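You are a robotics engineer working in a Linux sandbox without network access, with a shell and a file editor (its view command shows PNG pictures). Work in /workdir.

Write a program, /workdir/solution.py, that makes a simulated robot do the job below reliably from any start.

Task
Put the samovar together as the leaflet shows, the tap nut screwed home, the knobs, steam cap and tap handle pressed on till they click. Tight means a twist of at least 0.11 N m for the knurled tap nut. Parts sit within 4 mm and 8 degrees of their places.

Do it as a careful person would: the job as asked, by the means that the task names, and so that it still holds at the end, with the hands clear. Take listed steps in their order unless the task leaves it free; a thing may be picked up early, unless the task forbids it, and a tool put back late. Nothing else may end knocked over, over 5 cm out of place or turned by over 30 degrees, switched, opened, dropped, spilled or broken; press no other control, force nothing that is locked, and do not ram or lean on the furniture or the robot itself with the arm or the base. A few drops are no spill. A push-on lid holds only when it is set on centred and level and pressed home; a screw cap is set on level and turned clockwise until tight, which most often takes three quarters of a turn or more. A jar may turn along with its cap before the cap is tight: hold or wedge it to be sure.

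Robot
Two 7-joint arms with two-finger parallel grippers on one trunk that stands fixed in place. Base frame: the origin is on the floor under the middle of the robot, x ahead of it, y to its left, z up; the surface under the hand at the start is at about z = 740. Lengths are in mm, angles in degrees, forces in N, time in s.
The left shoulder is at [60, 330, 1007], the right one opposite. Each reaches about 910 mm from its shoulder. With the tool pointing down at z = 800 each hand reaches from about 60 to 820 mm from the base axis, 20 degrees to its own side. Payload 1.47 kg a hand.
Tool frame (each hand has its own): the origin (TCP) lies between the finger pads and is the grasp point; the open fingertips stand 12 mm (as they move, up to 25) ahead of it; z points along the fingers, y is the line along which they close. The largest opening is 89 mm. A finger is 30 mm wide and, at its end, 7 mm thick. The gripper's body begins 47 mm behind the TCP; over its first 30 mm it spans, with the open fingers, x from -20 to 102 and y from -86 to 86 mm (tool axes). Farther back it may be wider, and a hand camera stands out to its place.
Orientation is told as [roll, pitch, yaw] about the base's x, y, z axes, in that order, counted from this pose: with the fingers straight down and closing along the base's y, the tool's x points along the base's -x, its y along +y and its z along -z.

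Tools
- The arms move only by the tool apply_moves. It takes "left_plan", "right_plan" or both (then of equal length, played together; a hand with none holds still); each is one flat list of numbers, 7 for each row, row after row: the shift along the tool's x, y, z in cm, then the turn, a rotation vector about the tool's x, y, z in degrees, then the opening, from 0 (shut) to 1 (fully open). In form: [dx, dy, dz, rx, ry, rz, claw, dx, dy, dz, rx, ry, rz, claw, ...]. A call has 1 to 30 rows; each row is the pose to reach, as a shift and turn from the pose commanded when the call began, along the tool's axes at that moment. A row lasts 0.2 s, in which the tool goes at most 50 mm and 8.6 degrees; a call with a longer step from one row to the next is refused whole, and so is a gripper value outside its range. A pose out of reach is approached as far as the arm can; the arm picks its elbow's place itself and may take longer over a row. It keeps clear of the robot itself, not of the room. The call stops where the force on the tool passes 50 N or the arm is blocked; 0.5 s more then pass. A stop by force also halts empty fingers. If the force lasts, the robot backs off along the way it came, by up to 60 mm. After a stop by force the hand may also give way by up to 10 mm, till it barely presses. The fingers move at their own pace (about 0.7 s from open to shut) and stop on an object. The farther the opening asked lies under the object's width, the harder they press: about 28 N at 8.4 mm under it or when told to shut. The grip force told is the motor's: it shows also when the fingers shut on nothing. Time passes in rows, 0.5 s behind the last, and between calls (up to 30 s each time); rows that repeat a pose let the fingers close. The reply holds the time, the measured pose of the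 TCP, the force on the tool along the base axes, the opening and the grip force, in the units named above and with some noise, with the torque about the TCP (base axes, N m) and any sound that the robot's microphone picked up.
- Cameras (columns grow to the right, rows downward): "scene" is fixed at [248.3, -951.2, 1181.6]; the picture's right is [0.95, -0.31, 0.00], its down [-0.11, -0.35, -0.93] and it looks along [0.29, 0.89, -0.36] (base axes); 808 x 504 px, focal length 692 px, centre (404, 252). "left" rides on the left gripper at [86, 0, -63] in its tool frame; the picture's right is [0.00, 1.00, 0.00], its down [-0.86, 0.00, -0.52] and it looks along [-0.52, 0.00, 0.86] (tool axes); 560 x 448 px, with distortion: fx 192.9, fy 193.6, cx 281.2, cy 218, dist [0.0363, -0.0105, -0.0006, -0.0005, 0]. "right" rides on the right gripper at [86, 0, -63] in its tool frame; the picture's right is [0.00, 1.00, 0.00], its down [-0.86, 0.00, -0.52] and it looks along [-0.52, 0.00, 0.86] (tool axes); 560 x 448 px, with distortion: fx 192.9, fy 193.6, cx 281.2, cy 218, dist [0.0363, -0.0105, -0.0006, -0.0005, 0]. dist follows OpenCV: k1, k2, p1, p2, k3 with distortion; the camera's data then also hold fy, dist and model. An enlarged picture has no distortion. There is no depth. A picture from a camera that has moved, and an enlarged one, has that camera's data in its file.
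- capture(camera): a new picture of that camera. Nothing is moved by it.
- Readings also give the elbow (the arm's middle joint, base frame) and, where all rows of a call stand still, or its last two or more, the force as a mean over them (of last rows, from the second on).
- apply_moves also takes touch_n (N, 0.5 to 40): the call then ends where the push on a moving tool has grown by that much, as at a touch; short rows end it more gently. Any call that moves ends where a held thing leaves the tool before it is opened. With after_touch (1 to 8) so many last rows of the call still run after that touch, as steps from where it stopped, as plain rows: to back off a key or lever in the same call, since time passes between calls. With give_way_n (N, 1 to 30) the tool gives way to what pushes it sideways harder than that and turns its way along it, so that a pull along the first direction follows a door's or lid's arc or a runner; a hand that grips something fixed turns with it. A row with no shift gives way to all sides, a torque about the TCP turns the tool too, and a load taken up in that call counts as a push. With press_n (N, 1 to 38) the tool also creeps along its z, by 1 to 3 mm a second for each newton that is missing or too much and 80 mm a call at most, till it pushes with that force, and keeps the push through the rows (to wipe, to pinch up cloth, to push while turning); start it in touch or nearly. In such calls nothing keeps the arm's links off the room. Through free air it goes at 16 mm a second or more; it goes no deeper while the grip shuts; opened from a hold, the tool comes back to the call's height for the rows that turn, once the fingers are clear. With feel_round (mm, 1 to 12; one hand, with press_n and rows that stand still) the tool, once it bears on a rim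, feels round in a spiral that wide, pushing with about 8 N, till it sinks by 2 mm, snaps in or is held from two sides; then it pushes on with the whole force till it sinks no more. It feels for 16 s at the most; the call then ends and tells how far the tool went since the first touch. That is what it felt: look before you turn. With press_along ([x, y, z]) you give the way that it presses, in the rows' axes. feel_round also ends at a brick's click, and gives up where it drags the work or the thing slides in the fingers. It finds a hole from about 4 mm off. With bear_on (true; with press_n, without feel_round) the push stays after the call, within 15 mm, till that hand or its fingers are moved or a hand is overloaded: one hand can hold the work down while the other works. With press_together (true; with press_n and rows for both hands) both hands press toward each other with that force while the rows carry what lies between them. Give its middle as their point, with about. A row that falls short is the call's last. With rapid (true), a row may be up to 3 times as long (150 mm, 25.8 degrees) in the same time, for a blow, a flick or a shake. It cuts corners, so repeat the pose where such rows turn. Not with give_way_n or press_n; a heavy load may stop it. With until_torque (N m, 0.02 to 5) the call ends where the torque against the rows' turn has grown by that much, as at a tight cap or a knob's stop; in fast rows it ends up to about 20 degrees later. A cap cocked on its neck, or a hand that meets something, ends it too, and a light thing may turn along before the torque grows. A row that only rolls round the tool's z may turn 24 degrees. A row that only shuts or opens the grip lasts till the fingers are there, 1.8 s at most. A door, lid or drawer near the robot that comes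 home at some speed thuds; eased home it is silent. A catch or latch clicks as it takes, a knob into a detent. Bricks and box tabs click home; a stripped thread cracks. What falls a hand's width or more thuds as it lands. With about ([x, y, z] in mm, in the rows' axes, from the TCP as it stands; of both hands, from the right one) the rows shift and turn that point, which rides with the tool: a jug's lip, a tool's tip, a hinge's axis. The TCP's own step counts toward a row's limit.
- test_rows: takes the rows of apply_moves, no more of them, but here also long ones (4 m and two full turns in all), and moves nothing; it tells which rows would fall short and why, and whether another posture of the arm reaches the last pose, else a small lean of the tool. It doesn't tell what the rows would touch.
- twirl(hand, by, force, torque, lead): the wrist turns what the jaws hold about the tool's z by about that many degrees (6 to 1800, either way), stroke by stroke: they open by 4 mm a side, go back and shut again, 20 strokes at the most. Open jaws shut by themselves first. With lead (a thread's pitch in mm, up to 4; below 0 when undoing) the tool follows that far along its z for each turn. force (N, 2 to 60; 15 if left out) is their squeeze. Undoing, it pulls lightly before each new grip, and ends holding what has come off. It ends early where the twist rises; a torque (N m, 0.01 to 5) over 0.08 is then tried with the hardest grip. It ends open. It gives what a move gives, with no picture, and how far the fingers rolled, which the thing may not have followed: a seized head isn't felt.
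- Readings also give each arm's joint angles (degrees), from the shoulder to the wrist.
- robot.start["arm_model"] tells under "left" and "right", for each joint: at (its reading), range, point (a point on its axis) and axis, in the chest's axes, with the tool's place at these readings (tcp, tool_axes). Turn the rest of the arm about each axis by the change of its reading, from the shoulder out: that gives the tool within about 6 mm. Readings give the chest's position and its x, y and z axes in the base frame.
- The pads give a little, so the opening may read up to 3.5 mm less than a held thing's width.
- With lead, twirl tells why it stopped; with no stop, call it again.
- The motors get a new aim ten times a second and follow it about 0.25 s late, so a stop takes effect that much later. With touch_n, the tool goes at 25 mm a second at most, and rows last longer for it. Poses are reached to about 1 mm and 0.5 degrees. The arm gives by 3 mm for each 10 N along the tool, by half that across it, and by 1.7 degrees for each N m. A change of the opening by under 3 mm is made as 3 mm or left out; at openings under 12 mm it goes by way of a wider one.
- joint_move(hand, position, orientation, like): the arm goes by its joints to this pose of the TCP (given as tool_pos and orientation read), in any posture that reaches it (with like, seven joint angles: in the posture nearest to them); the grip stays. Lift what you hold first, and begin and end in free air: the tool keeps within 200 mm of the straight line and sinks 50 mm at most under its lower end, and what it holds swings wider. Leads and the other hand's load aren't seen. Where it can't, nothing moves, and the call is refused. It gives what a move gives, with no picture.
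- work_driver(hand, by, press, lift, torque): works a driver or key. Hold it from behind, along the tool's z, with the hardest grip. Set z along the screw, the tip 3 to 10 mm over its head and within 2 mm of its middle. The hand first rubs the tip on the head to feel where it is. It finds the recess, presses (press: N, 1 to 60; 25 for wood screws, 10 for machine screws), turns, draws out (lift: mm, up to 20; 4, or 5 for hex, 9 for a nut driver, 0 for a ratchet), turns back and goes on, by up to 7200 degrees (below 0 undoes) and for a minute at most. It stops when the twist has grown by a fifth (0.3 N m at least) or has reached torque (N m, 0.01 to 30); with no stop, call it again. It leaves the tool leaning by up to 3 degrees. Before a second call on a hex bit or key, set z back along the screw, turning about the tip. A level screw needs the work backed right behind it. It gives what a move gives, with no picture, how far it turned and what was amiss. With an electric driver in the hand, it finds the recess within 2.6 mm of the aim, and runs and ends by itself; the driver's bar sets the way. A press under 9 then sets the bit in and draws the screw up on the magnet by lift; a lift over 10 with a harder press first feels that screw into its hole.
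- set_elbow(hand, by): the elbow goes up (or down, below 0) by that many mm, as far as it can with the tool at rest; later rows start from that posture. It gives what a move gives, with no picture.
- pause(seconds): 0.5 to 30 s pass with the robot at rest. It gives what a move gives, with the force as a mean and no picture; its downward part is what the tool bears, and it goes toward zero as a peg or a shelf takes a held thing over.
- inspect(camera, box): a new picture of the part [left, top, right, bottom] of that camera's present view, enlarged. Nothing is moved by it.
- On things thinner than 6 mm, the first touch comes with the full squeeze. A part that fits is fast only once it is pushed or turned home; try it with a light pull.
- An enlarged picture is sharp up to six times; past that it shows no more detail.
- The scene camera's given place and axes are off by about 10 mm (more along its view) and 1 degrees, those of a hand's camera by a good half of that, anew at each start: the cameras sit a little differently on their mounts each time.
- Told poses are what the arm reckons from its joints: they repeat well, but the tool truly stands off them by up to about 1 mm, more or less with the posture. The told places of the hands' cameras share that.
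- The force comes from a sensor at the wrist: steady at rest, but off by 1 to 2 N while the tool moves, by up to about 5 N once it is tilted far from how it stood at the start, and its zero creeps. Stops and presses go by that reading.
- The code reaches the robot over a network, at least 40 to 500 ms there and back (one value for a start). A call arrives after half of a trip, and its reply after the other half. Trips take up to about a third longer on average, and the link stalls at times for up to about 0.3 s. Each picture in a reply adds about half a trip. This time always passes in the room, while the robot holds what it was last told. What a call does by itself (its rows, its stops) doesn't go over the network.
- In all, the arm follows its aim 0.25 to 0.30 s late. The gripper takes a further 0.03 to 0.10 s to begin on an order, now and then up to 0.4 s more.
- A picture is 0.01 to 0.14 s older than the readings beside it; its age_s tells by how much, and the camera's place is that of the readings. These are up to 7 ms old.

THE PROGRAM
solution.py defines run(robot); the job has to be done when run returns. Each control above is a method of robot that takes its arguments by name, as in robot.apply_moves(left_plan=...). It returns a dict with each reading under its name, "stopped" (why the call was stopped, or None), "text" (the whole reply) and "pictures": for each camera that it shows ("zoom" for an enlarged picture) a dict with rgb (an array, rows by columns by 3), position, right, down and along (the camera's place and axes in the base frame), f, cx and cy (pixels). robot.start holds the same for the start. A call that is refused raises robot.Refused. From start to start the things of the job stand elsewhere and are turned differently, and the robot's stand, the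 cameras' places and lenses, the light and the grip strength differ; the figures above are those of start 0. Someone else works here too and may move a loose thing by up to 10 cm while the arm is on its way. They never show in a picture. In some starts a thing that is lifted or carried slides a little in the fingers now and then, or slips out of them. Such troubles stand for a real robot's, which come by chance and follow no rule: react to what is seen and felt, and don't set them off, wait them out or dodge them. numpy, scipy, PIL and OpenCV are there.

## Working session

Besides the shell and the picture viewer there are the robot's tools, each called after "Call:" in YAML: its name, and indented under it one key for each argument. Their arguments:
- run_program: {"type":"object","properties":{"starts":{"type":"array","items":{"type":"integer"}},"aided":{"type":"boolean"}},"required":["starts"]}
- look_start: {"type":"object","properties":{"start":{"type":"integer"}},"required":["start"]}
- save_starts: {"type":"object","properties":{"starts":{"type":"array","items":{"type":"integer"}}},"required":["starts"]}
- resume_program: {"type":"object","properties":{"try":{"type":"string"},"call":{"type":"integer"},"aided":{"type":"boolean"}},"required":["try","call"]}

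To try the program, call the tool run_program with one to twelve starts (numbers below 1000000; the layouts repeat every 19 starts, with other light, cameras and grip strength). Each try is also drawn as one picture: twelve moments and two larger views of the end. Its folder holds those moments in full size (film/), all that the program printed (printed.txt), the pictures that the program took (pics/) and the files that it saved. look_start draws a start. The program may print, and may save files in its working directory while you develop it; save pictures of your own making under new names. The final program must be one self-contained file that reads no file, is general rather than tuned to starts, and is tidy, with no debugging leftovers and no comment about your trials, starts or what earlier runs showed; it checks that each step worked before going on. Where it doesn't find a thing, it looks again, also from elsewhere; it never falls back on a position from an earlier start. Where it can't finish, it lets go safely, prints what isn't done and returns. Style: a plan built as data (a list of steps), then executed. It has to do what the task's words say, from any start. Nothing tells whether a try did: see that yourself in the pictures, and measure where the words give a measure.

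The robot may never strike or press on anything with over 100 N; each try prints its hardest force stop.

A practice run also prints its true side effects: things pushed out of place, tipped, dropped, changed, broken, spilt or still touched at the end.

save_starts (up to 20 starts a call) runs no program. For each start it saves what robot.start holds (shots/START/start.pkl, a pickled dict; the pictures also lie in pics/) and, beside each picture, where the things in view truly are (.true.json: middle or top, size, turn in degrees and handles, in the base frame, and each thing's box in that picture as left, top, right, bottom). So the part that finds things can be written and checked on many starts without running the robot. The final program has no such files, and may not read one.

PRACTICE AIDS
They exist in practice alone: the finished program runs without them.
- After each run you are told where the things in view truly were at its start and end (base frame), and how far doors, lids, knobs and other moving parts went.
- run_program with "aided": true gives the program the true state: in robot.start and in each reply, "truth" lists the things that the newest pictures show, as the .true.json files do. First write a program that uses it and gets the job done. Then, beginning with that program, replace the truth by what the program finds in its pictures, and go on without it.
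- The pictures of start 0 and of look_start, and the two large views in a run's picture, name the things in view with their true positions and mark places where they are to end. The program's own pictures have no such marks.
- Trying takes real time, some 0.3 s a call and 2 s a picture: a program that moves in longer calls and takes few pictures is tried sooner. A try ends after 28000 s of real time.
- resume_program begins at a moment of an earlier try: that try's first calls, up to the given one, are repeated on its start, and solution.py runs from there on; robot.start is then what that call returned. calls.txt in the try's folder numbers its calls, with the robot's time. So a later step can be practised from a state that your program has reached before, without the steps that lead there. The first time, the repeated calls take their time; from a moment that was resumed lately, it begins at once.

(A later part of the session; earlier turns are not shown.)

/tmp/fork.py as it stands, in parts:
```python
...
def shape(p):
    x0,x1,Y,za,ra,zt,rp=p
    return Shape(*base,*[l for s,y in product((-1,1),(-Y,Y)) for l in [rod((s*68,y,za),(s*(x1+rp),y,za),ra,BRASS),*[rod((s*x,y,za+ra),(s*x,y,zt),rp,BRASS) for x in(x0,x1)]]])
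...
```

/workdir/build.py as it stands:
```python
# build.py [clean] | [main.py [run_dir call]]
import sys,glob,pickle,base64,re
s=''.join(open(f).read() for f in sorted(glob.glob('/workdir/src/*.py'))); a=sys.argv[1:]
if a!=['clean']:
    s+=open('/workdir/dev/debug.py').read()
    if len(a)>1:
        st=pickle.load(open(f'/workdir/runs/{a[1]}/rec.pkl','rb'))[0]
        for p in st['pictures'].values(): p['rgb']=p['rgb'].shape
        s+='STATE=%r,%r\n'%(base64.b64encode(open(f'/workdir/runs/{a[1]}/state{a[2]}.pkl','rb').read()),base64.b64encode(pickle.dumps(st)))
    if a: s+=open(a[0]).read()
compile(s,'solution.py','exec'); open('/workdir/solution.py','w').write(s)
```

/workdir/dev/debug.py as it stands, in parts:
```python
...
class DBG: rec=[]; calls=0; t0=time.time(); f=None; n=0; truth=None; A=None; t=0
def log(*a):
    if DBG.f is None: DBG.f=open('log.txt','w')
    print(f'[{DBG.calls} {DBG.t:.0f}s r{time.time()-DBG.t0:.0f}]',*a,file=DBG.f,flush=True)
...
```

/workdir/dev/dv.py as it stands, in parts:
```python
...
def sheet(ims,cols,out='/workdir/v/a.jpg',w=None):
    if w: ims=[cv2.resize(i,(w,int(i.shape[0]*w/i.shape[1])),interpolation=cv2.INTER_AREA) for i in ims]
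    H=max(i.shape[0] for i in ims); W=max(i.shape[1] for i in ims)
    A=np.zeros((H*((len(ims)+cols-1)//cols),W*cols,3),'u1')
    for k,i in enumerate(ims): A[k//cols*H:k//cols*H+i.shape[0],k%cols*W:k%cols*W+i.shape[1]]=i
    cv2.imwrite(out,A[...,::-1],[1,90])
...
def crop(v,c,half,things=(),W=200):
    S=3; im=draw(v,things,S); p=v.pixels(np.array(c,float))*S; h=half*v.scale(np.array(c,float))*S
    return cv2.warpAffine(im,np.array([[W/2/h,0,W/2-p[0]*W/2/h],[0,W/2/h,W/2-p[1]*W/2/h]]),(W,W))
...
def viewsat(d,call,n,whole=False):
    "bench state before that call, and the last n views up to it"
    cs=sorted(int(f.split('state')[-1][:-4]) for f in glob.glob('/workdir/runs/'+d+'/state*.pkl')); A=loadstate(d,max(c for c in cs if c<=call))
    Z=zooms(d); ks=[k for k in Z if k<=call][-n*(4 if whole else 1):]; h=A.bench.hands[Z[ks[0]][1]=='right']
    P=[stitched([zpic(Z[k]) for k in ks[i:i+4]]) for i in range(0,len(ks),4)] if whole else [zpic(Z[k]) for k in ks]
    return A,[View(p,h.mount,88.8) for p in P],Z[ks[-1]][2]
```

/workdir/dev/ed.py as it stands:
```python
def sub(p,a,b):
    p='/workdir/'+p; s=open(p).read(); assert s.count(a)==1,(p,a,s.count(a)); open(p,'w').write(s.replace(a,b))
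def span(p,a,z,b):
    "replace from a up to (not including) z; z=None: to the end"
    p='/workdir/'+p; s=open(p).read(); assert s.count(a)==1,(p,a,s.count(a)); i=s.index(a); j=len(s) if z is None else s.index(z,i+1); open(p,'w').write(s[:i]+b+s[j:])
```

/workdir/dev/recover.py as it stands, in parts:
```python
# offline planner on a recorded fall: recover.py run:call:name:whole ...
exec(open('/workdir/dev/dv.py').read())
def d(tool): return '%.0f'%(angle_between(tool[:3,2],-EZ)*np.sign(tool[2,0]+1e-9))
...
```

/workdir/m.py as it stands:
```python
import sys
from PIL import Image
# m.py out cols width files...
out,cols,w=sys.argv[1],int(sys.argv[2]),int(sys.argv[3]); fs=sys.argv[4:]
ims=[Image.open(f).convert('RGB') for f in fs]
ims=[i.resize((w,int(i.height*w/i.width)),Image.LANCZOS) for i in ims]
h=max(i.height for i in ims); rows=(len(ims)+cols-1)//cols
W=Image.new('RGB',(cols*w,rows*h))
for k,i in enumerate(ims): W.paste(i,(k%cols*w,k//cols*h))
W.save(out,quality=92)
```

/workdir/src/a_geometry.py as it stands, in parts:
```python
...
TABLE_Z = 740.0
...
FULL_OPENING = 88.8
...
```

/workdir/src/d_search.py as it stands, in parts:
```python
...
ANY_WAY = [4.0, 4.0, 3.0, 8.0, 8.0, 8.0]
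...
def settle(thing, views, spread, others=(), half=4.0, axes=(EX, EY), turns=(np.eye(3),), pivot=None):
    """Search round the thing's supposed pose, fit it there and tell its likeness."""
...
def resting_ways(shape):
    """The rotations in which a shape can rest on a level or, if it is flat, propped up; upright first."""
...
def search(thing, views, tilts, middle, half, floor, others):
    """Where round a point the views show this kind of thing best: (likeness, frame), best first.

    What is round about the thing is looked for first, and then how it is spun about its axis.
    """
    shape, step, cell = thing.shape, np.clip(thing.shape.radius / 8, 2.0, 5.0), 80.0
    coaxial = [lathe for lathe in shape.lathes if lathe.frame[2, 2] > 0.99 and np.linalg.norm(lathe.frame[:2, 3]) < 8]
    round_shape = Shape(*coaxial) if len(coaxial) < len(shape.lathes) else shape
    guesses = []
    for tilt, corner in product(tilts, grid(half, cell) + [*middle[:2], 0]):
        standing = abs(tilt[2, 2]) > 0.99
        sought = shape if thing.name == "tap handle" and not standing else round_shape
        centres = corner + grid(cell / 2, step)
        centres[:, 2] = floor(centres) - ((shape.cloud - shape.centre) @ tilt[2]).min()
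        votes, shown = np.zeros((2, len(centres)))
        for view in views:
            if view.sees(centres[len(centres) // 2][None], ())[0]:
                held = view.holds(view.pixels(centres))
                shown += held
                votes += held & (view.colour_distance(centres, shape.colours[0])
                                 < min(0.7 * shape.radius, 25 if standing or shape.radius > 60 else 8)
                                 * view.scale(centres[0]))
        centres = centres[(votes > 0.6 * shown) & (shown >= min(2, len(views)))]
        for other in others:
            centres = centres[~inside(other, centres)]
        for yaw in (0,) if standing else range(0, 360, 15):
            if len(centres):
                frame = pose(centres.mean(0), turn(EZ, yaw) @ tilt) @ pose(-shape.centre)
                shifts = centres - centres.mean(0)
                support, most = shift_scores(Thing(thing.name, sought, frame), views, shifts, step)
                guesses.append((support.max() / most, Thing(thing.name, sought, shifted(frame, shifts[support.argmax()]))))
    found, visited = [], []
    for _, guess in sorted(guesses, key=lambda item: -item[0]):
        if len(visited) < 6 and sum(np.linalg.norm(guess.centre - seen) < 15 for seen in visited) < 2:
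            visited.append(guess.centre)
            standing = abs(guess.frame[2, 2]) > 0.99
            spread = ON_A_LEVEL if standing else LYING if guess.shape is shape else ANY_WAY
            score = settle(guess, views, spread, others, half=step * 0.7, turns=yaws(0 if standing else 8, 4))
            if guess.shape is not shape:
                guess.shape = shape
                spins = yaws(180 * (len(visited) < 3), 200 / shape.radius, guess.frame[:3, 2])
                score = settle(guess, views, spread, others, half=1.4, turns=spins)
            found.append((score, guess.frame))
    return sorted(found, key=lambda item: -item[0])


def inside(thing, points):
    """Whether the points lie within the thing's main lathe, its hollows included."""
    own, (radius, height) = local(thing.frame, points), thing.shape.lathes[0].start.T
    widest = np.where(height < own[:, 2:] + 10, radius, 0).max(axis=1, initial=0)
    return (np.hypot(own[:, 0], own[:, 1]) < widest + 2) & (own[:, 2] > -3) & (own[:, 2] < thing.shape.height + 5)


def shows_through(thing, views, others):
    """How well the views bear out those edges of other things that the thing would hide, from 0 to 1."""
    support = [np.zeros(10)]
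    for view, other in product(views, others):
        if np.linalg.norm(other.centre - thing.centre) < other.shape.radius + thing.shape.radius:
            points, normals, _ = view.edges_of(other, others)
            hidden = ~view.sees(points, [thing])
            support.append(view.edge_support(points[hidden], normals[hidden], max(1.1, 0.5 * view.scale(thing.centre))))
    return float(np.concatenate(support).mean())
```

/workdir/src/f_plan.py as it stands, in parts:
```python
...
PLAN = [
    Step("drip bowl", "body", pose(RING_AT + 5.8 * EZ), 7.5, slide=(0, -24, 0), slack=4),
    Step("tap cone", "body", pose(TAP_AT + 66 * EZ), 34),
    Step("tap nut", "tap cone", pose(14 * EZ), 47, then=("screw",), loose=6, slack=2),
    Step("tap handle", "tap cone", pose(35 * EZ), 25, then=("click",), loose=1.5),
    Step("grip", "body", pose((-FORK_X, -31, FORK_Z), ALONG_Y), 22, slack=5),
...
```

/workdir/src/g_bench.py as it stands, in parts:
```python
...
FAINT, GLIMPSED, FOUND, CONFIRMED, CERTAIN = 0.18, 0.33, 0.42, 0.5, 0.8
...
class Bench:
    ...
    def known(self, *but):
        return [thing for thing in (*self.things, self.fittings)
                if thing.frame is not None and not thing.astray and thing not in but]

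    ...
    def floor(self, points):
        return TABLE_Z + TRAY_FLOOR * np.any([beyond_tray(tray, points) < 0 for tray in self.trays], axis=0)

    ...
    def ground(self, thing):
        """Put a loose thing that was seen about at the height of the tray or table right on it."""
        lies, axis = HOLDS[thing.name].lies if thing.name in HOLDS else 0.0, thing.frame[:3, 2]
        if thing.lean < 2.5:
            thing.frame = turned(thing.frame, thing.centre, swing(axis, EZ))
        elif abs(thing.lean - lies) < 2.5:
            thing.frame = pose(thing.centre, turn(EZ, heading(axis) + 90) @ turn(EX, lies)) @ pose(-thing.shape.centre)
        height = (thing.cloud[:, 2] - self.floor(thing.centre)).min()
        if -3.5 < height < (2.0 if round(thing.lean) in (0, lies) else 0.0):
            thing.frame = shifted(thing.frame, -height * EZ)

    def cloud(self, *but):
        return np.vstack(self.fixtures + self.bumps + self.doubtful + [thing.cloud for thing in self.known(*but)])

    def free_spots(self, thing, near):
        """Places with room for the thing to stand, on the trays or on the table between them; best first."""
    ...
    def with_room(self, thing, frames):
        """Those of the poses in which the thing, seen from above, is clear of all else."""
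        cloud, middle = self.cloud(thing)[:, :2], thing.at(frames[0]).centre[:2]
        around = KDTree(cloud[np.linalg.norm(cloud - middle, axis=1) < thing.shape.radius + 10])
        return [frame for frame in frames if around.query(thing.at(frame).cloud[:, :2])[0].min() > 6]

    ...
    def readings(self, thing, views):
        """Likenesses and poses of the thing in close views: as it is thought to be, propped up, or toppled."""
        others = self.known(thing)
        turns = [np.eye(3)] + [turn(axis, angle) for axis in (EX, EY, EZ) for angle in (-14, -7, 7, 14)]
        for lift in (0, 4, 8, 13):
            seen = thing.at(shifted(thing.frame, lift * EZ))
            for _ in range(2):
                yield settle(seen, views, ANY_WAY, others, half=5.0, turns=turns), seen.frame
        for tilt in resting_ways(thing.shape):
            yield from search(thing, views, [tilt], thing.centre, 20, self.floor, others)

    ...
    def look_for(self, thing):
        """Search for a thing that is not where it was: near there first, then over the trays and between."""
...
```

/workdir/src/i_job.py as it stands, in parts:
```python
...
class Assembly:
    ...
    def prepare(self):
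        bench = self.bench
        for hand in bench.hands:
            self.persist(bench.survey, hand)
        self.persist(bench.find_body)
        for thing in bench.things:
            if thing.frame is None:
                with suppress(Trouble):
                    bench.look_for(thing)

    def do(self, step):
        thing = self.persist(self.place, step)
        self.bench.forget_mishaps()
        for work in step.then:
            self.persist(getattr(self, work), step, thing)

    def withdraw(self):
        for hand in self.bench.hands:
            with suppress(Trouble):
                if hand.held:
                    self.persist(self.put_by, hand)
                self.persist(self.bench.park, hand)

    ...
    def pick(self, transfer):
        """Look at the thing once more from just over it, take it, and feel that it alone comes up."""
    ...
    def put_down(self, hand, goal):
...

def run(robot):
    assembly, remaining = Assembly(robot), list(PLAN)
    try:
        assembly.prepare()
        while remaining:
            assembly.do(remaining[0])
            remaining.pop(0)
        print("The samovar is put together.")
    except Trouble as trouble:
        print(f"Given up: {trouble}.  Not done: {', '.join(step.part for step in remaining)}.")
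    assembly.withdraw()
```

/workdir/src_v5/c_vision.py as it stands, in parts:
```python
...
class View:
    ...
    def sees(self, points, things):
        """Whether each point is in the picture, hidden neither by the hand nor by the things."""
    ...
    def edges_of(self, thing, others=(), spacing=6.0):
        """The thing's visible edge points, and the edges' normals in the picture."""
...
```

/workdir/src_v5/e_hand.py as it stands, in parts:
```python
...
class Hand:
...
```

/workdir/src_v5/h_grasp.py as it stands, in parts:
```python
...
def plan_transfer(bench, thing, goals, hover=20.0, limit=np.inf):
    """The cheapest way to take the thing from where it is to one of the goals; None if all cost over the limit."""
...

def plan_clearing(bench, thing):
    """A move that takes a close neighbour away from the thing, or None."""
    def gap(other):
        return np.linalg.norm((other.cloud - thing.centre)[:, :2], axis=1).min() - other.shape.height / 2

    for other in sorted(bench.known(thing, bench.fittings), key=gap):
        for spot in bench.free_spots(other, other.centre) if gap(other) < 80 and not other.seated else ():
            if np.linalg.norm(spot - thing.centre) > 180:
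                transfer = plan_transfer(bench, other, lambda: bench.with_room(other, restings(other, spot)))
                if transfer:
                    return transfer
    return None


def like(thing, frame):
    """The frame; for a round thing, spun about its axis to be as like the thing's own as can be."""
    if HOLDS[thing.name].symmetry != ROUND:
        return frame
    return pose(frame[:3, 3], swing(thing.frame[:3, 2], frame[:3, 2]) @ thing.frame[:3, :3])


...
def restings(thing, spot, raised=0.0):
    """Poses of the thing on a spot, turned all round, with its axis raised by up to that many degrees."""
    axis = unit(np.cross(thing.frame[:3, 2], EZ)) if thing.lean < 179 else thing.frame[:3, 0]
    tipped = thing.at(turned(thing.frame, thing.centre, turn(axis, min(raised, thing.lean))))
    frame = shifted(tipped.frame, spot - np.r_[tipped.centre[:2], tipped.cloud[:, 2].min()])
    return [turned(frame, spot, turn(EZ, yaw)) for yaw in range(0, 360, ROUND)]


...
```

```bash
cd /workdir; cat > dev/h.sh <<'E'
h(){ grep -E "${4:-plan|!!|see |search|==|set |slid|heard}" runs/$1/log.txt | sed -E 's/ [0-9]+s r[0-9]+//; s/array//; s/moved \[[^]]*\]//; s/ +/ /g; s/see //' | cut -c1-150 | grep -A$3 -m1 "$2"; }
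E
source dev/h.sh; h 023_start119 "TEST drop tap nut" 22 'plan|!!|nut \[?0\.[6-9]'; echo; h 023_start129 "TEST drop tap nut" 12 'plan|!!|nut \[?0\.[6-9]'
```

```text
[101] !! TEST drop tap nut
[102] !! trouble in place the tap nut slipped out of the fingers
[144] search tap nut [0.64 0.57 0. 0. ] [409.31 166.25 753.51] lean 90 (([108.08, 471.3 , 3.53]), 0, 80.0)
[144] search tap nut [0.8] [483.06 159.15 752. ] lean 180 (([181.06, 470.15, -4. ]), 0, 80.0)
[152] search tap nut [0.68 0. 0. 0. ] [485.86 171.02 753.41] lean 89 (([183.41, 476.04, 3.49]), 0, 80.0)
[152] plan fire tube left cost 0.0 tilt -0>-0 open 62 to [497.73 364.87 744. ]
[173] !! trouble in place no hand can take the tap nut to its place
[218] readings tap nut 0.6 at [538.18 113.99 750.77] lean 91.0 err (([230.2 , 424.51, 0.66]), 0, 80.0)
[218] readings tap nut 0.63 at [537.34 113. 760.66] lean 89.4 err (([229.34, 423.88, 10.72]), 0, 80.0)
[218] readings tap nut 0.7 at [537.47 109.55 764.28] lean 91.8 err (([229.49, 421.07, 14.1 ]), 0, 80.0)
[218] search tap nut [0.64 0.63 0.61 0.6 ] [537.34 110.53 753.55] lean 90 (([229.35, 421.9 , 3.51]), 0, 80.0)
[218] !! trouble in place no hand can take the tap nut to its place
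[265] readings tap nut 0.66 at [537.48 110.17 756.13] lean 90.8 err (([229.5 , 421.62, 6.05]), 0, 80.0)
[265] readings tap nut 0.6 at [537.56 110.17 756.02] lean 87.0 err (([229.57, 421.46, 6.34]), 0, 80.0)
[265] readings tap nut 0.61 at [536.72 115.21 762.48] lean 86.1 err (([228.74, 425.87, 12.89]), 0, 80.0)
[265] readings tap nut 0.6 at [536.92 111.23 769.21] lean 85.7 err (([228.94, 422.57, 19.66]), 0, 80.0)
[265] readings tap nut 0.66 at [537.62 109.14 771.35] lean 92.5 err (([229.63, 420.4 , 21.09]), 0, 80.0)
[265] search tap nut [0.78 0.69 0.69 0.48] [536.29 90.62 753.28] lean 88 (([228.32, 402.15, 3.48]), 0, 80.0)
[265] !! trouble in place no hand can take the tap nut to its place
[291] search tap nut [0.67 0.62 0.6 0.51] [724.38 62.8 753.15] lean 88 (([420.87, 368. , 3.38]), 0, 80.0)
[317] search tap nut [0.92 0.29 0.24 0.21] [ 301.14 -311.1 743.88] lean 0 (([-0.85, -0.09, -0.12]), 0, 80.0)
[325] readings tap nut 0.82 at [ 301.62 -311.09 744.18] lean 0.1 err (([-0.37, -0.09, 0.18]), 0, 80.0)
[325] plan tap nut left cost 1.2 tilt 0>-0 open 47 to [344.82 109.47 819.99]

[103] !! TEST drop tap nut
[104] !! trouble in place the tap nut slipped out of the fingers
[139] search tap nut [0.61 0.38 0.17 0.1 ] [455.75 -56.71 739.98] lean 0 (([ 39.75, 336.29, -12.02]), 90, 100.0)
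[149] search tap nut [0.68] [494.77 -56.04 740. ] lean 0 (([ 78.77, 336.96, -12. ]), 90, 100.0)
[149] search tap nut [0.83 0.79 0. 0. ] [431.05 -54.25 753.46] lean 90 (([ 14.08, 332.83, -4.51]), 90, 100.0)
[160] readings tap nut 0.64 at [428.4 -56.37 758.91] lean 94.5 err (([ 11.45, 330.72, 0.45]), 90, 100.0)
[160] readings tap nut 0.65 at [428.27 -55.78 764.62] lean 94.7 err (([ 11.29, 331.32, 6.13]), 90, 100.0)
[160] search tap nut [0.68 0.65 0. 0. ] [460.04 -61.5 753.44] lean 89 (([ 46.22, 337.09, -4.5 ]), 90, 100.0)
[160] !! trouble in place no hand can take the tap nut to its place
[187] search tap nut [0.7 0.68 0.59 0. ] [432.77 -67.97 753.47] lean 90 (([ 17.65, 330.96, -4.48]), 90, 100.0)
[196] readings tap nut 0.64 at [428.34 -68.91 755.55] lean 88.2 err (([ 13.28, 330.01, -2.26]), 90, 100.0)
[196] readings tap nut 0.62 at [428.05 -68.6 758.41] lean 88.4 err (([ 13.51, 330.22, 0.58]), 90, 100.0)
[196] readings tap nut 0.64 at [428.13 -69.21 758.28] lean 86.2 err (([ 13.43, 329.64, 0.68]), 90, 100.0)
```

```bash
cd /workdir && export OMP_NUM_THREADS=1 && cat > t.py <<'E'
exec(open('dev/dv.py').read())
ims=[]
for d,c,w,at in (('119',144,1,(483,159)),('119',265,0,(536,91)),('119',291,1,(724,63)),('129',149,1,(431,-54)),('129',160,0,(460,-61)),('129',139,1,(456,-57))):
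    A,V,T=viewsat('023_start'+d,c,3,w); b=A.bench; t=next(t for t in b.things if t.name=='tap nut'); o=b.known(t)
    F=search(t,V,resting_ways(t.shape),np.array(at),20,b.floor,o)
    if not F: print(d,c,None); continue
    x=t.at(F[0][1]); print(d,c,round(F[0][0],2),x.centre,[(len(v.edges_of(x,o)[0]),len(v.edges_of(x)[0])) for v in V])
    ims+=[crop(v,x.centre,45,[x],230) for v in V]
sheet(ims,6)
E
python3 t.py
```

```text
119 144 0.83 [484.96 172.64 753.5 ] [(0, 73), (51, 85), (0, 117)]
119 265 0.76 [530.25  90.4  753.51] [(0, 183), (107, 147), (26, 164)]
119 291 None
129 149 0.36 [422.22 -70.77 753.48] [(85, 85), (20, 85), (59, 91)]
129 160 0.24 [419.98 -54.91 753.5 ] [(7, 86), (0, 181), (68, 94)]
129 139 0.4 [451.94 -61.16 753.48] [(27, 85), (0, 85), (0, 85)]
```

View /workdir/v/a.jpg

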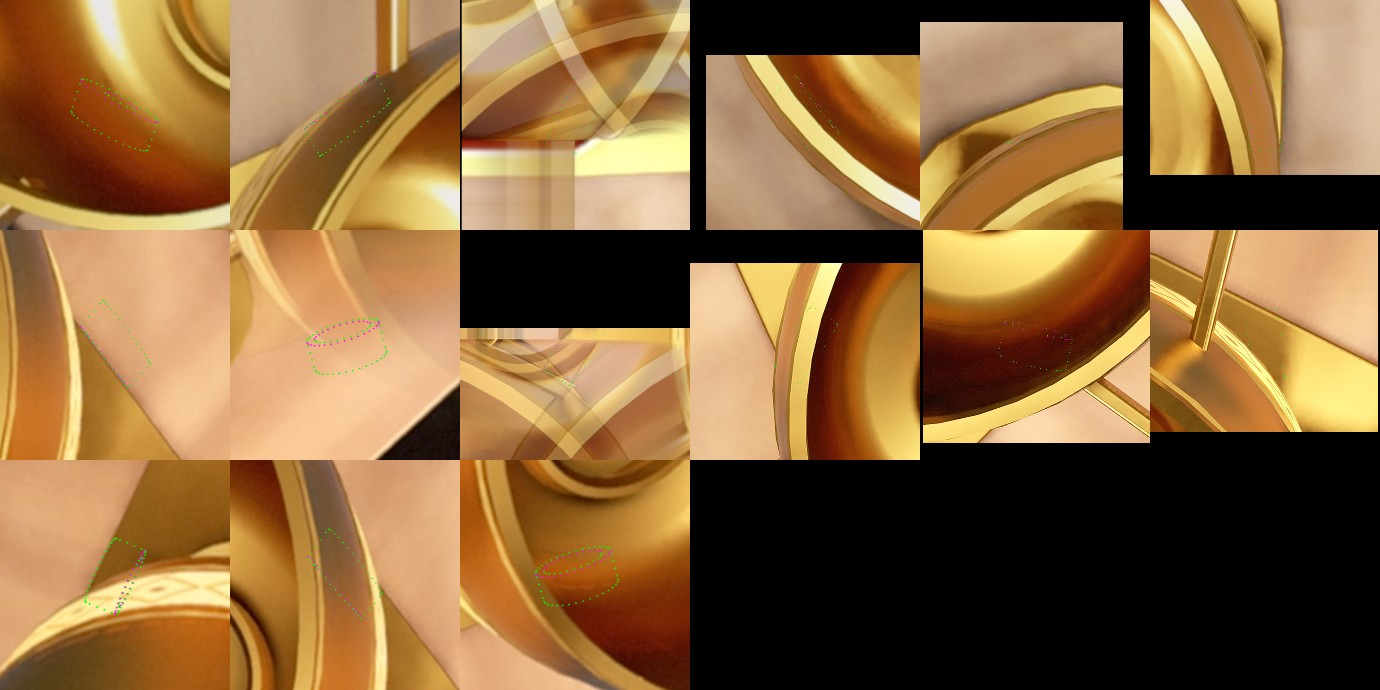

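```bash
cd /workdir && export OMP_NUM_THREADS=1 && cat > t.py <<'E'
exec(open('dev/ed.py').read())
p='src/d_search.py'
sub(p,'''        for other in others:
            centres = centres[~inside(other, centres)]
''','''        for other in others:
            centres = centres[~inside(other, centres)]
        centres = centres[np.sum([view.sees(centres, bulky) for view in views], axis=0) >= min(2, len(views))]
''')
sub(p,'''    guesses = []
    for tilt, corner''','''    guesses, bulky = [], [other for other in others if other.name == "body"]
    for tilt, corner''')
sub(p,'''            found.append((score, guess.frame))''','''            found.append((score * exposed(guess, views, others), guess.frame))''')
sub(p,'def shows_through','''def exposed(thing, views, others):
    """Whether the other things leave enough of the thing in view to judge by."""
    seen, most = (sum(len(view.edges_of(thing, before)[0]) for view in views) for before in (others, ()))
    return seen > 0.45 * most


def shows_through''')
sub('src/g_bench.py','''        others = self.known(thing)
        if score < CONFIRMED or score < CERTAIN and shows_through(thing.at(frame), views, others) > FOUND:
''','''        others = self.known(thing)
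        if score < CONFIRMED or score < CERTAIN and shows_through(thing.at(frame), views, others) > FOUND:
''')
sub('src/g_bench.py','''                yield settle(seen, views, ANY_WAY, others, half=5.0, turns=turns), seen.frame
''','''                score = settle(seen, views, ANY_WAY, others, half=5.0, turns=turns)
                if seen.cloud[:, 2].min() > TABLE_Z + 40 or exposed(seen, views, others):
                    yield score, seen.frame
''')
E
python3 t.py; source dev/h.sh;  h 023_start119 "state knob" 60 'plan|!!|==|set |slid|heard|see_seated|follow|see_samovar' | awk 'NR>=1' | cut -c1-135
```

```text
[872] == state knob
[872] plan knob left cost 6.6 tilt -18>-18 open 40 to [463.52 152.13 896.99]
[885] follow_slide knob 0.58 at [464.34 152.8 917.56] lean 3.2 err (([-0.84, -2.78, -2.46]), 0, 79.0)
[885] see_seated lid 0.7 at [462.67 100.25 883.99] lean 0.0 err (([-0.33, -0.75, -0.01]), 0, -91.0)
[888] follow_slide knob 0.59 at [463.18 152.79 904.7 ] lean 2.1 err (([-0.91, -2.6 , -2.31]), 1, 79.0)
[896] follow_slide knob 0.58 at [463.17 153.49 917.61] lean 0.7 err (([-0.84, -2.65, -2.39]), 3, 80.0)
[896] see_seated lid 0.71 at [463.2 100.17 883.99] lean 0.0 err (([ 0.2 , 0.17, -0.01]), 0, -91.0)
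[899] follow_slide knob 0.57 at [463.42 151.69 904. ] lean 0.6 err (([-1.52, -3.23, -2. ]), 4, 80.0)
[907] follow_slide knob 0.56 at [463.58 151.78 917.27] lean 1.6 err (([-1.32, -2.93, -2.74]), 6, 80.0)
[907] see_seated lid 0.77 at [463.25 99.85 883.99] lean 0.0 err (([-0.75, -0.15, -0.01]), 0, -91.0)
[910] follow_slide knob 0.57 at [464.24 150.45 903.26] lean 1.5 err (([-1.69, -3.28, -1.75]), 6, 80.0)
[917] !! trouble in place the knob does not go into its place
[922] follow_slide knob 0.58 at [517.03 -29.61 754.25] lean 2.5 err (([-2.52, -0.8 , -1.76]), 6, -13.0)
[948] see_samovar body 0.59 at [462.31 100.72 739.99] lean 0.0 err (([-0.51, 1.14, -0.01]), 0, -95.0)
[948] see_seated lid 0.77 at [462.71 100.78 883.99] lean 0.0 err (([-1.29, 0.78, -0.02]), 0, -91.0)
[948] plan knob left cost 4.3 tilt -10>-10 open 40 to [464.03 152.82 896.98]
[955] !! TEST drop knob
[956] !! trouble in place the knob slipped out of the fingers
[967] see_samovar body 0.48 at [463.69 99.89 739.99] lean 0.0 err (([ 0.86, 0.2 , -0.01]), 0, -95.0)
[967] see_seated lid 0.63 at [462.68 101.09 884. ] lean 0.0 err (([-1.32, 1.09, -0.02]), 0, -91.0)
[1006] plan knob right cost 2.9 tilt 0>0 open 40 to [ 487.23 -133.46 754.14]
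[1019] follow_slide knob 0.62 at [ 487.16 -133.19 767. ] lean 80.8 err (([-0.69, -0.05, -0.25]), 89, -108.0)
[1030] plan knob right cost 6.2 tilt -33>58 open 40 to [ 497.73 -138.92 748. ]
[1041] follow_slide knob 0.96 at [ 497.07 -138.54 761.85] lean 0.8 err (([-0.06, -0.45, -0.16]), 1, -67.0)
[1052] plan knob right cost 0.9 tilt -0>0 open 40 to [464.02 153.22 896.96]
[1063] follow_slide knob 0.89 at [462.99 153.53 917.97] lean 1.8 err (([-0.95, 0.19, -0.03]), 0, -48.0)
[1063] see_seated lid 0.59 at [462.63 98.77 884. ] lean 0.0 err (([-1.37, -1.23, -0.04]), 0, -91.0)
[1065] set knob proud 0.22
[1074] r 5 [463.7, 151.6, 943.6] [0.8, 0.4, -75.1] F [-4.6, -6.1, 24.1] Tz -0.02 w 0.0 22.3 j7 -48.7 heard: snap
[1075] == state knob
[1075] plan knob left cost 5.0 tilt 0>-0 open 30 to [461.07 46.35 896.9 ]
[1089] follow_slide knob 0.84 at [461.77 45.05 917.27] lean 0.9 err (([-1.25, -1.78, 0.27]), 0, -35.0)
[1089] see_seated lid 0.24 at [466.16 99.16 884. ] lean 0.1 err (([3.14, 1.16, 2.1 ]), 0, -90.0)
[1089] !! trouble in place the place of the knob is not to be seen
[1093] follow_slide knob 0.86 at [ 272.09 -234.71 758.67] lean 0.7 err (([-2.94, -0.57, -0.33]), 0, -50.0)
[1119] see_samovar body 0.56 at [462.78 99.12 740. ] lean 0.0 err (([-0.03, -0.44, -0. ]), 0, -95.0)
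[1119] see_seated lid 0.72 at [462.96 98.94 883.99] lean 0.1 err (([-0.05, 0.94, 2.09]), 0, -90.0)
[1119] plan knob left cost 2.3 tilt -0>0 open 40 to [462.33 45.59 896.7 ]
[1127] !! TEST drop knob
[1128] !! trouble in place the knob slipped out of the fingers
[1140] see_samovar body 0.57 at [461.88 99.99 740. ] lean 0.0 err (([-0.93, 0.57, -0.01]), 0, -95.0)
[1140] see_seated lid 0.33 at [462.05 102.63 883.97] lean 0.2 err (([-0.99, 4.63, 1.3 ]), 0, -90.0)
[1175] plan knob right cost 5.1 tilt -10>-10 open 40 to [ 431.44 -269.16 766.2 ]
[1186] follow_slide knob 0.71 at [ 429.57 -268.18 781.68] lean 178.1 err (([-0.8 , -0.18, 0.69]), 180, 97.0)
[1197] plan knob right cost 6.2 tilt 62>-33 open 40 to [ 423.82 -277.57 756.58]
[1209] follow_slide knob 0.47 at [ 424.07 -276.47 772.74] lean 83.1 err (([0.34, 0.09, 0.06]), 84, -37.0)
[1220] plan knob left cost 4.8 tilt -35>57 open 40 to [ 453.45 -159.17 748. ]
[1233] follow_slide knob 0.56 at [ 455.33 -159.19 762.85] lean 4.0 err (([-3.45, -0.16, 1.82]), 1, -145.0)
[1244] plan knob left cost 0.9 tilt -0>0 open 40 to [462.07 46.44 896.12]
[1256] follow_slide knob 0.9 at [459.12 36.2 907.09] lean 1.2 err (([-1.87, -1.57, 0.08]), 0, -127.0)
[1256] see_seated lid 0.53 at [458.1 101.89 883.97] lean 0.5 err (([-5.02, 3.88, -0.82]), 0, -90.0)
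[1258] follow_slide knob 0.9 at [456.25 35.8 915.87] lean 1.4 err (([-1.01, -1.15, -0.13]), 2, -127.0)
[1258] see_seated lid 0.23 at [453.89 101.93 883.97] lean 1.6 err (([-9.44, 3.86, -2.86]), 0, -90.0)
[1259] set knob proud 1.14
[1260] l 1 [456.5, 36.6, 927.0] [-0.8, -0.7, 61.0] F [1.3, -1.0, 0.8] Tz -0.01 w 30.5 0.1 j7 -82.0 heard: thud
[1273] see_samovar body 0.38 at [462.55 100.15 740. ] lean 0.0 err (([-0.27, 0.59, -0.01]), 0, -95.0)
[1278] see_samovar body 0.39 at [462.84 99.94 740. ] lean 0.0 err (([ 0.02, 0.42, -0.01]), 0, -95.0)
[1278] !! trouble in place the samovar's body is not to be seen
[1289] see_samovar body 0.39 at [462.62 99.93 740. ] lean 0.0 err (([-0.2 , 0.41, -0.01]), 0, -95.0)
[1294] see_samovar body 0.39 at [462.55 100.37 740. ] lean 0.0 err (([-0.27, 0.78, -0.01]), 0, -95.0)
[1305] see_samovar body 0.39 at [462.41 100.18 740. ] lean 0.0 err (([-0.41, 0.66, -0.01]), 0, -95.0)
```

```bash
cd /workdir; source dev/h.sh;  h 023_start126 "state tap nut" 26 'plan|!!|==|set |slid|heard|see_seated|follow|see_samovar|see pick' | cut -c1-135; echo; h 023_start121 "state tap handle" 22 'plan|!!|==|set |slid|heard' | cut -c1-135
```

```text
[149] == state tap nut
[149] plan tap nut right cost 4.0 tilt -0>-0 open 37 to [386.33 -70.17 820. ]
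[153] pick tap nut 0.93 at [ 393.26 -432.13 744. ] lean 0.0 err (([ 1.26, -1.13, -0. ]), 0, 103.0)
[156] pick tap nut 0.93 at [ 393.27 -431.93 743.99] lean 0.0 err (([ 1.27, -0.93, -0.01]), 0, 103.0)
[159] !! trouble in place the tap nut slipped out of the fingers
[171] see_samovar body 0.68 at [503.34 -52.4 740. ] lean 0.0 err (([ 0.95, -0.47, -0. ]), 0, -81.0)
[192] plan tap nut right cost 1.9 tilt -0>-0 open 47 to [386.37 -70.09 819.99]
[195] pick tap nut 0.92 at [ 411.62 -309.16 744. ] lean 0.0 err (([ 0.62, -0.16, -0. ]), 0, 113.0)
[198] pick tap nut 0.84 at [ 411.77 -309.22 743.99] lean 0.0 err (([ 0.76, -0.22, -0.01]), 0, 113.0)
[200] !! TEST drop tap nut
[201] r 17 [387.6, -70.0, 926.3] [-0.5, -0.1, -21.3] F [0.5, -0.1, 0.0] Tz -0.02 w 0.0 20.6 j7 -125.0 heard: thud
[201] !! trouble in place the tap nut slipped out of the fingers
[212] see_samovar body 0.68 at [503.43 -52.29 740. ] lean 0.0 err (([ 1.03, -0.36, -0.01]), 0, -81.0)
[244] plan tap nut right cost 5.8 tilt 10>10 open 47 to [386.45 -69.97 819.99]
[248] pick tap nut 0.73 at [ 419.25 -226.26 749.08] lean 0.0 err (([ 2.25, -0.26, 2.08]), 0, 131.0)
[251] pick tap nut 0.53 at [ 419.74 -226.46 749.08] lean 0.0 err (([2.74, 0.54, 2.08]), 0, 131.0)
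[256] see_samovar body 0.68 at [502.5 -52.32 740. ] lean 0.0 err (([ 0.11, -0.48, -0.01]), 0, -81.0)
[258] follow_slide tap nut 0.72 at [386.4 -71.4 866.79] lean 0.3 err (([2.38, 0.63, 1.79]), 0, 147.0)
[258] see_seated tap cone 0.84 at [386.53 -70.34 805.99] lean 0.0 err (([ 1.53, -0.34, -0.01]), 0, 85.0)
[261] follow_slide tap nut 0.7 at [387.63 -71.43 845.48] lean 2.0 err (([2.43, 0.49, 2.48]), 0, 147.0)
[269] follow_slide tap nut 0.74 at [386.44 -72.78 866.62] lean 0.7 err (([1.37, 1.22, 1.62]), 1, 147.0)
[269] see_seated tap cone 0.88 at [385.9 -70.12 805.99] lean 0.0 err (([ 0.9 , -0.12, -0.01]), 0, 87.0)
[272] follow_slide tap nut 0.64 at [387.47 -70.7 829.14] lean 2.7 err (([3.22, 1.18, 3.13]), 0, 154.0)
[280] follow_slide tap nut 0.62 at [386.94 -72.68 866.01] lean 0.7 err (([3. , 1.37, 3.01]), 1, 154.0)
[280] see_seated tap cone 0.74 at [384.86 -72.12 805.99] lean 0.0 err (([ 0.86, -0.12, -0.01]), 0, 88.0)
[283] follow_slide tap nut 0.54 at [385.98 -73.21 831.55] lean 2.1 err (([3.18, 1.88, 5.55]), 0, 162.0)
[290] !! trouble in place the tap nut does not go into its place

[255] == state tap handle
[262] plan tap handle right cost 4.3 tilt -35>60 open 52 to [ 459.05 -415.98 745.18]
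[270] !! TEST drop tap handle
[271] !! trouble in place the tap handle slipped out of the fingers
[309] plan tap handle right cost 6.6 tilt -33>62 open 52 to [ 359.65 -418.05 745.18]
[321] follow_slide tap handle 0.85 at [ 361.2 -418.62 761.37] lean 7.8 err (([ 1.04, -0.35, -2.45]), 7, 145.0)
[331] plan tap handle right cost 1.4 tilt -0>0 open 26 to [412.06 -10.69 840.99]
[340] !! trouble in place the tap handle slipped out of the fingers
[384] !! trouble in place the right hand fell short of its aim
[449] plan teapot lid right cost 0.0 tilt 0>0 open 36 to [ 483.17 -281.71 744. ]
[460] follow_slide teapot lid 0.94 at [ 484.09 -280.86 758.77] lean 1.0 err (([ 1.14, -1.12, -0.23]), 0, -162.0)
[474] !! trouble in place no hand can take the tap handle to its place
[516] plan tap handle right cost 2.7 tilt 17>0 open 26 to [412.04 -10.58 840.99]
[525] !! trouble in place the fingers missed the tap handle, or took more than that
[558] plan tap handle right cost 2.2 tilt 0>0 open 26 to [412.1 -10.84 840.99]
[570] follow_slide tap handle 0.82 at [414.03 -7.03 870.78] lean 9.0 err (([ 0.4 , -0.33, 3.89]), 0, -102.0)
[572] set tap handle proud -0.56
[582] r 4 [415.9, -7.8, 906.8] [0.9, 0.9, -102.1] F [-1.9, -1.9, 26.8] Tz 0.05 w 0.0 21.9 j7 -34.7 heard: snap
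[583] == state grip
[583] plan grip right cost 1.8 tilt 0>0 open 38 to [519.86 71.94 870. ]
[595] follow_slide grip 0.72 at [521.04 71.78 892.64] lean 90.1 err (([-0.72, -0.03, -1.42]), 3, -103.0)
[598] follow_slide grip 0.73 at [519.72 72.24 881.21] lean 89.2 err (([-1.04, -0.57, -1.34]), 3, -103.0)
[606] follow_slide grip 0.72 at [520.48 70.76 891.29] lean 88.8 err (([-1.21, -0.71, -1.09]), 3, -102.0)
```

```bash
cd /workdir && awk '{n=substr($1,2)+0} n>=872&&n<=886' runs/023_start119/log.txt | sed -E 's/ [0-9]+s r[0-9]+//; s/array//; s/ +/ /g' | cut -c1-175; ls runs/023_start119 | grep -E "^o0*(87[3-9]|88[0-5])" | head; python3 m.py v/a.jpg 3 500 $(ls runs/023_start119/o*.jpg | grep -E "/o0*(87[3-9]|88[0-5])[^0-9]" | head -3)
```

```text
[872] r 4 [412.6, 100.2, 977.0] [-0.1, 0.1, -4.2] F [-0.5, 0.0, 0.1] Tz 0.0 w 0.0 23.0 j7 -120.5 
[872] == state knob
[872] plan knob left cost 6.6 tilt -18>-18 open 40 to [463.52 152.13 896.99]
[873] r 1 [412.7, 100.3, 982.1] [-0.1, 0.1, -4.2] F [-0.5, -0.1, -0.5] Tz -0.01 w 0.0 22.5 j7 -120.6 
[874] r 22 [328.3, -484.5, 1075.5] [0.1, 0.2, -90.2] F [-0.7, 0.0, -0.2] Tz 0.0 w 88.8 0.1 j7 -109.6 
[875] l 21 [524.3, -29.9, 933.0] [-0.2, -17.9, 160.0] F [1.4, -0.7, 0.3] Tz -0.03 w 40.0 0.1 j7 30.3 
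[876] l 6 {'touch_n': 8.0} [524.0, -30.7, 804.0] [0.3, -18.0, 159.7] F [1.4, -0.8, 0.4] Tz -0.03 w 40.0 0.0 j7 31.6 
[877] see pick knob 0.83 moved [ 0.67 -2.33 0. 0. -0. -0. ] at [517.89 -29.85 740. ] lean 0.0 err (([-1.11, -0.85, 0. ]), 0, -15.0)
[878] l 3 {'touch_n': 8.0} [525.4, -32.5, 773.5] [-0.2, -17.9, 159.9] F [1.3, -0.6, 0.5] Tz -0.03 w 40.0 0.0 j7 31.8 
[879] l 1 [525.2, -32.7, 773.5] [-0.1, -17.9, 159.9] F [1.3, -0.9, 0.2] Tz -0.04 w 19.9 28.0 j7 31.8 
[880] see pick knob 0.55 moved [-1.1 0.01 0. 0. 0. -0. ] at [516.74 -29.95 740.01] lean 0.0 err (([-2.26, -0.95, 0.01]), 0, -15.0)
[881] l 2 [525.1, -33.2, 788.1] [-0.2, -17.9, 159.9] F [1.5, -0.7, 0.4] Tz -0.03 w 19.9 27.7 j7 31.7 
[882] l 4 [525.3, -33.1, 938.2] [-0.1, -18.2, 159.6] F [1.4, -1.0, 0.1] Tz -0.05 w 19.9 28.5 j7 29.8 
[883] l 15 [466.1, 161.2, 973.6] [-0.1, -18.2, -105.9] F [0.5, -1.2, -0.2] Tz -0.05 w 19.9 28.2 j7 75.1 
[884] l 3 {'touch_n': 8.0} [465.5, 160.7, 951.7] [-0.1, -17.8, -106.0] F [0.2, -1.3, -0.1] Tz -0.05 w 19.9 27.8 j7 75.0 
[885] see follow_slide knob 0.58 moved [ 0.22 0.92 -0.36 2.84 -0.82 -0.07] at [464.34 152.8 917.56] lean 3.2 err (([-0.84, -2.78, -2.46]), 0, 79.0)
[885] see see_seated lid 0.7 moved [ 0.13 0.12 -0. 0. -0. 0.87] at [462.67 100.25 883.99] lean 0.0 err (([-0.33, -0.75, -0.01]), 0, -91.0)
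[886] l 11 {'touch_n': 3.0} [465.6, 160.4, 938.9] [-0.1, -17.8, -106.0] F [0.4, -1.0, 0.4] Tz -0.06 w 19.9 27.3 j7 74.8 stopped in row 9 (left hand): the force on the tool cha
o877_250_pick_knob.jpg
o877_250_pick_knob.pk
o880_251_pick_knob.jpg
o880_251_pick_knob.pk
o885_252_follow_slide_knob.jpg
o885_252_follow_slide_knob.pk
o885_253_see_seated_lid.jpg
o885_253_see_seated_lid.pk
```

```bash
cd /workdir && export OMP_NUM_THREADS=1 && cat > t.py <<'E'
exec(open('dev/ed.py').read())
sub('src/g_bench.py','''        if -3.5 < height < (2.0 if round(thing.lean) in (0, lies) else 0.0):
''','''        if -3.5 < height < (5.0 if self.with_room(thing, [thing.frame]) else 2.0 * (round(thing.lean) in (0, lies))):
''')
span('src/h_grasp.py','def plan_clearing','def like(','''def plan_aside(bench, thing, spots):
    """A move that puts the thing level on the first of the spots that it can be taken to, or None."""
    raised = 45 * (thing.lean < 45)
    for spot in spots:
        transfer = plan_transfer(bench, thing, lambda: bench.with_room(thing, restings(thing, spot, raised)))
        if transfer:
            return transfer
    return None


def plan_clearing(bench, thing):
    """A move that takes a close neighbour away from the thing, or None."""
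    def gap(other):
        return np.linalg.norm((other.cloud - thing.centre)[:, :2], axis=1).min() - other.shape.height / 2

    for other in sorted(bench.known(thing, bench.fittings), key=gap):
        spots = bench.free_spots(other, other.centre) if gap(other) < 80 and not other.seated else ()
        transfer = plan_aside(bench, other, [spot for spot in spots if np.linalg.norm(spot - thing.centre) > 180])
        if transfer:
            return transfer
    return None


''')
sub('src/i_job.py','''            bench.look_for(thing)
        for _ in range(6):
''','''            bench.look_for(thing)
        transfer = bench.perched(thing) and plan_aside(bench, thing, bench.free_spots(thing, thing.centre)[:4])
        if transfer:
            self.pick(transfer)
            self.put_down(transfer.hand, transfer.goal)
        for _ in range(6):
''')
sub('src/g_bench.py','''    def cloud(self, *but):''','''    def perched(self, thing):
        """Whether an upright thing stands on another one, or leans on it."""
        return thing.lean < 45 and (thing.lean > 6 or thing.cloud[:, 2].min() > self.floor(thing.centre) + 1)

    def cloud(self, *but):''')
span('src/i_job.py','def run(robot):',None,'''def run(robot):
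    assembly, remaining = Assembly(robot), list(PLAN)
    try:
        assembly.prepare()
        while remaining:
            assembly.do(remaining[0])
            remaining.pop(0)
        print("The samovar is put together.")
    except Exception as trouble:
        print(f"Given up: {trouble}.  Not done: {', '.join(step.part for step in remaining)}.")
    assembly.withdraw()
''')
E
python3 t.py; grep -n "ground(" src/*.py
```

```text
src/g_bench.py:53:    def ground(self, thing):
src/g_bench.py:199:                self.ground(thing)
src/g_bench.py:257:        self.ground(samovar)
src/g_bench.py:305:        self.ground(thing)
```

```bash
cd /workdir && export OMP_NUM_THREADS=1 && f=$(grep -l "except self.troubles as e:" build.py dev/*.py | head -1); echo $f; python3 - <<E
s=open('$f').read()
a="        if name=='set_in': log("
s=s.replace(a,"        except Exception:\n            if name in('do','prepare'): log(traceback.format_exc()); print(traceback.format_exc()[-700:])\n            raise\n"+a,1); open('$f','w').write(s)
E
cat > dev/droptest2.py <<'E'

_pick2,_rows=Assembly.pick,Hand.rows
def main(robot):
    global ATTEMPTS
    ATTEMPTS=4
    rng=np.random.default_rng(int(abs(sum(robot.start['left_tool_pos']))*10)+int(robot.start['pictures']['scene']['rgb'].sum())%1000); had=set()
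    def pick(self,tr):
        tr.hand.left=None; _pick2(self,tr)
        if id(tr.thing) not in had and tr.thing.name in('lid','teapot','tap nut','teapot lid'):
            had.add(id(tr.thing)); tr.hand.left=int(rng.choice([3,4,5,6,7]))
    def rows(self,tools):
        r=_rows(self,tools); k=getattr(self,'left',None)
        if self.held and k is not None:
            if k<len(tools):
                r=r[:7*k+7]; r+=r[-7:]*6; self.left=None; log('!! TEST drop',self.held.name)
                for j in (k,k+1): r[7*j+6]=min(1,(self.width+12)/FULL_OPENING)
            else: self.left-=len(tools)
        return r
    Assembly.pick,Hand.rows=pick,rows
    A=DBG.A=Assembly(robot); A.prepare(); A.screw=lambda *a:None
    for step in PLAN:
        if step.part in('tap cone','tap nut','fire tube','lid','crown','teapot','strainer','teapot lid'):
            try: A.do(step)
            except Trouble as e:
                print('FAILED',step.part,e); log('!! FAILED',step.part)
                if step.part not in('lid','tap nut'): break
    A.withdraw()
E
(timeout 300 python3 dev/recover.py 123:504:lid:1 121:769:lid:1 119:1410:teapot:1 & timeout 300 python3 dev/plantest.py 2 3 7 9; wait); python3 build.py dev/droptest2.py
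```

```text
dev/debug.py
123:504:lid:1 22 [393.0, 344.0, 780.0] 0s l4(12,-10)w52 >0 l1(0,0)w52
2 12s [490.  87.] 172 >49 >135
121:769:lid:1 25 [439.0, 216.0, 784.0] 0s l2(-25,0)w52 >0 l1(0,-0)w52
3 7s [563.  23.] 175 >138 >21 >72
7 6s [528. -35.] 168 >115
119:1410:teapot:1 117 [288.0, 494.0, 783.0] 1s l4(-35,60)w54 >22 l1(0,-0)w54
9 9s [458.  26.] 102 >164 >49
```

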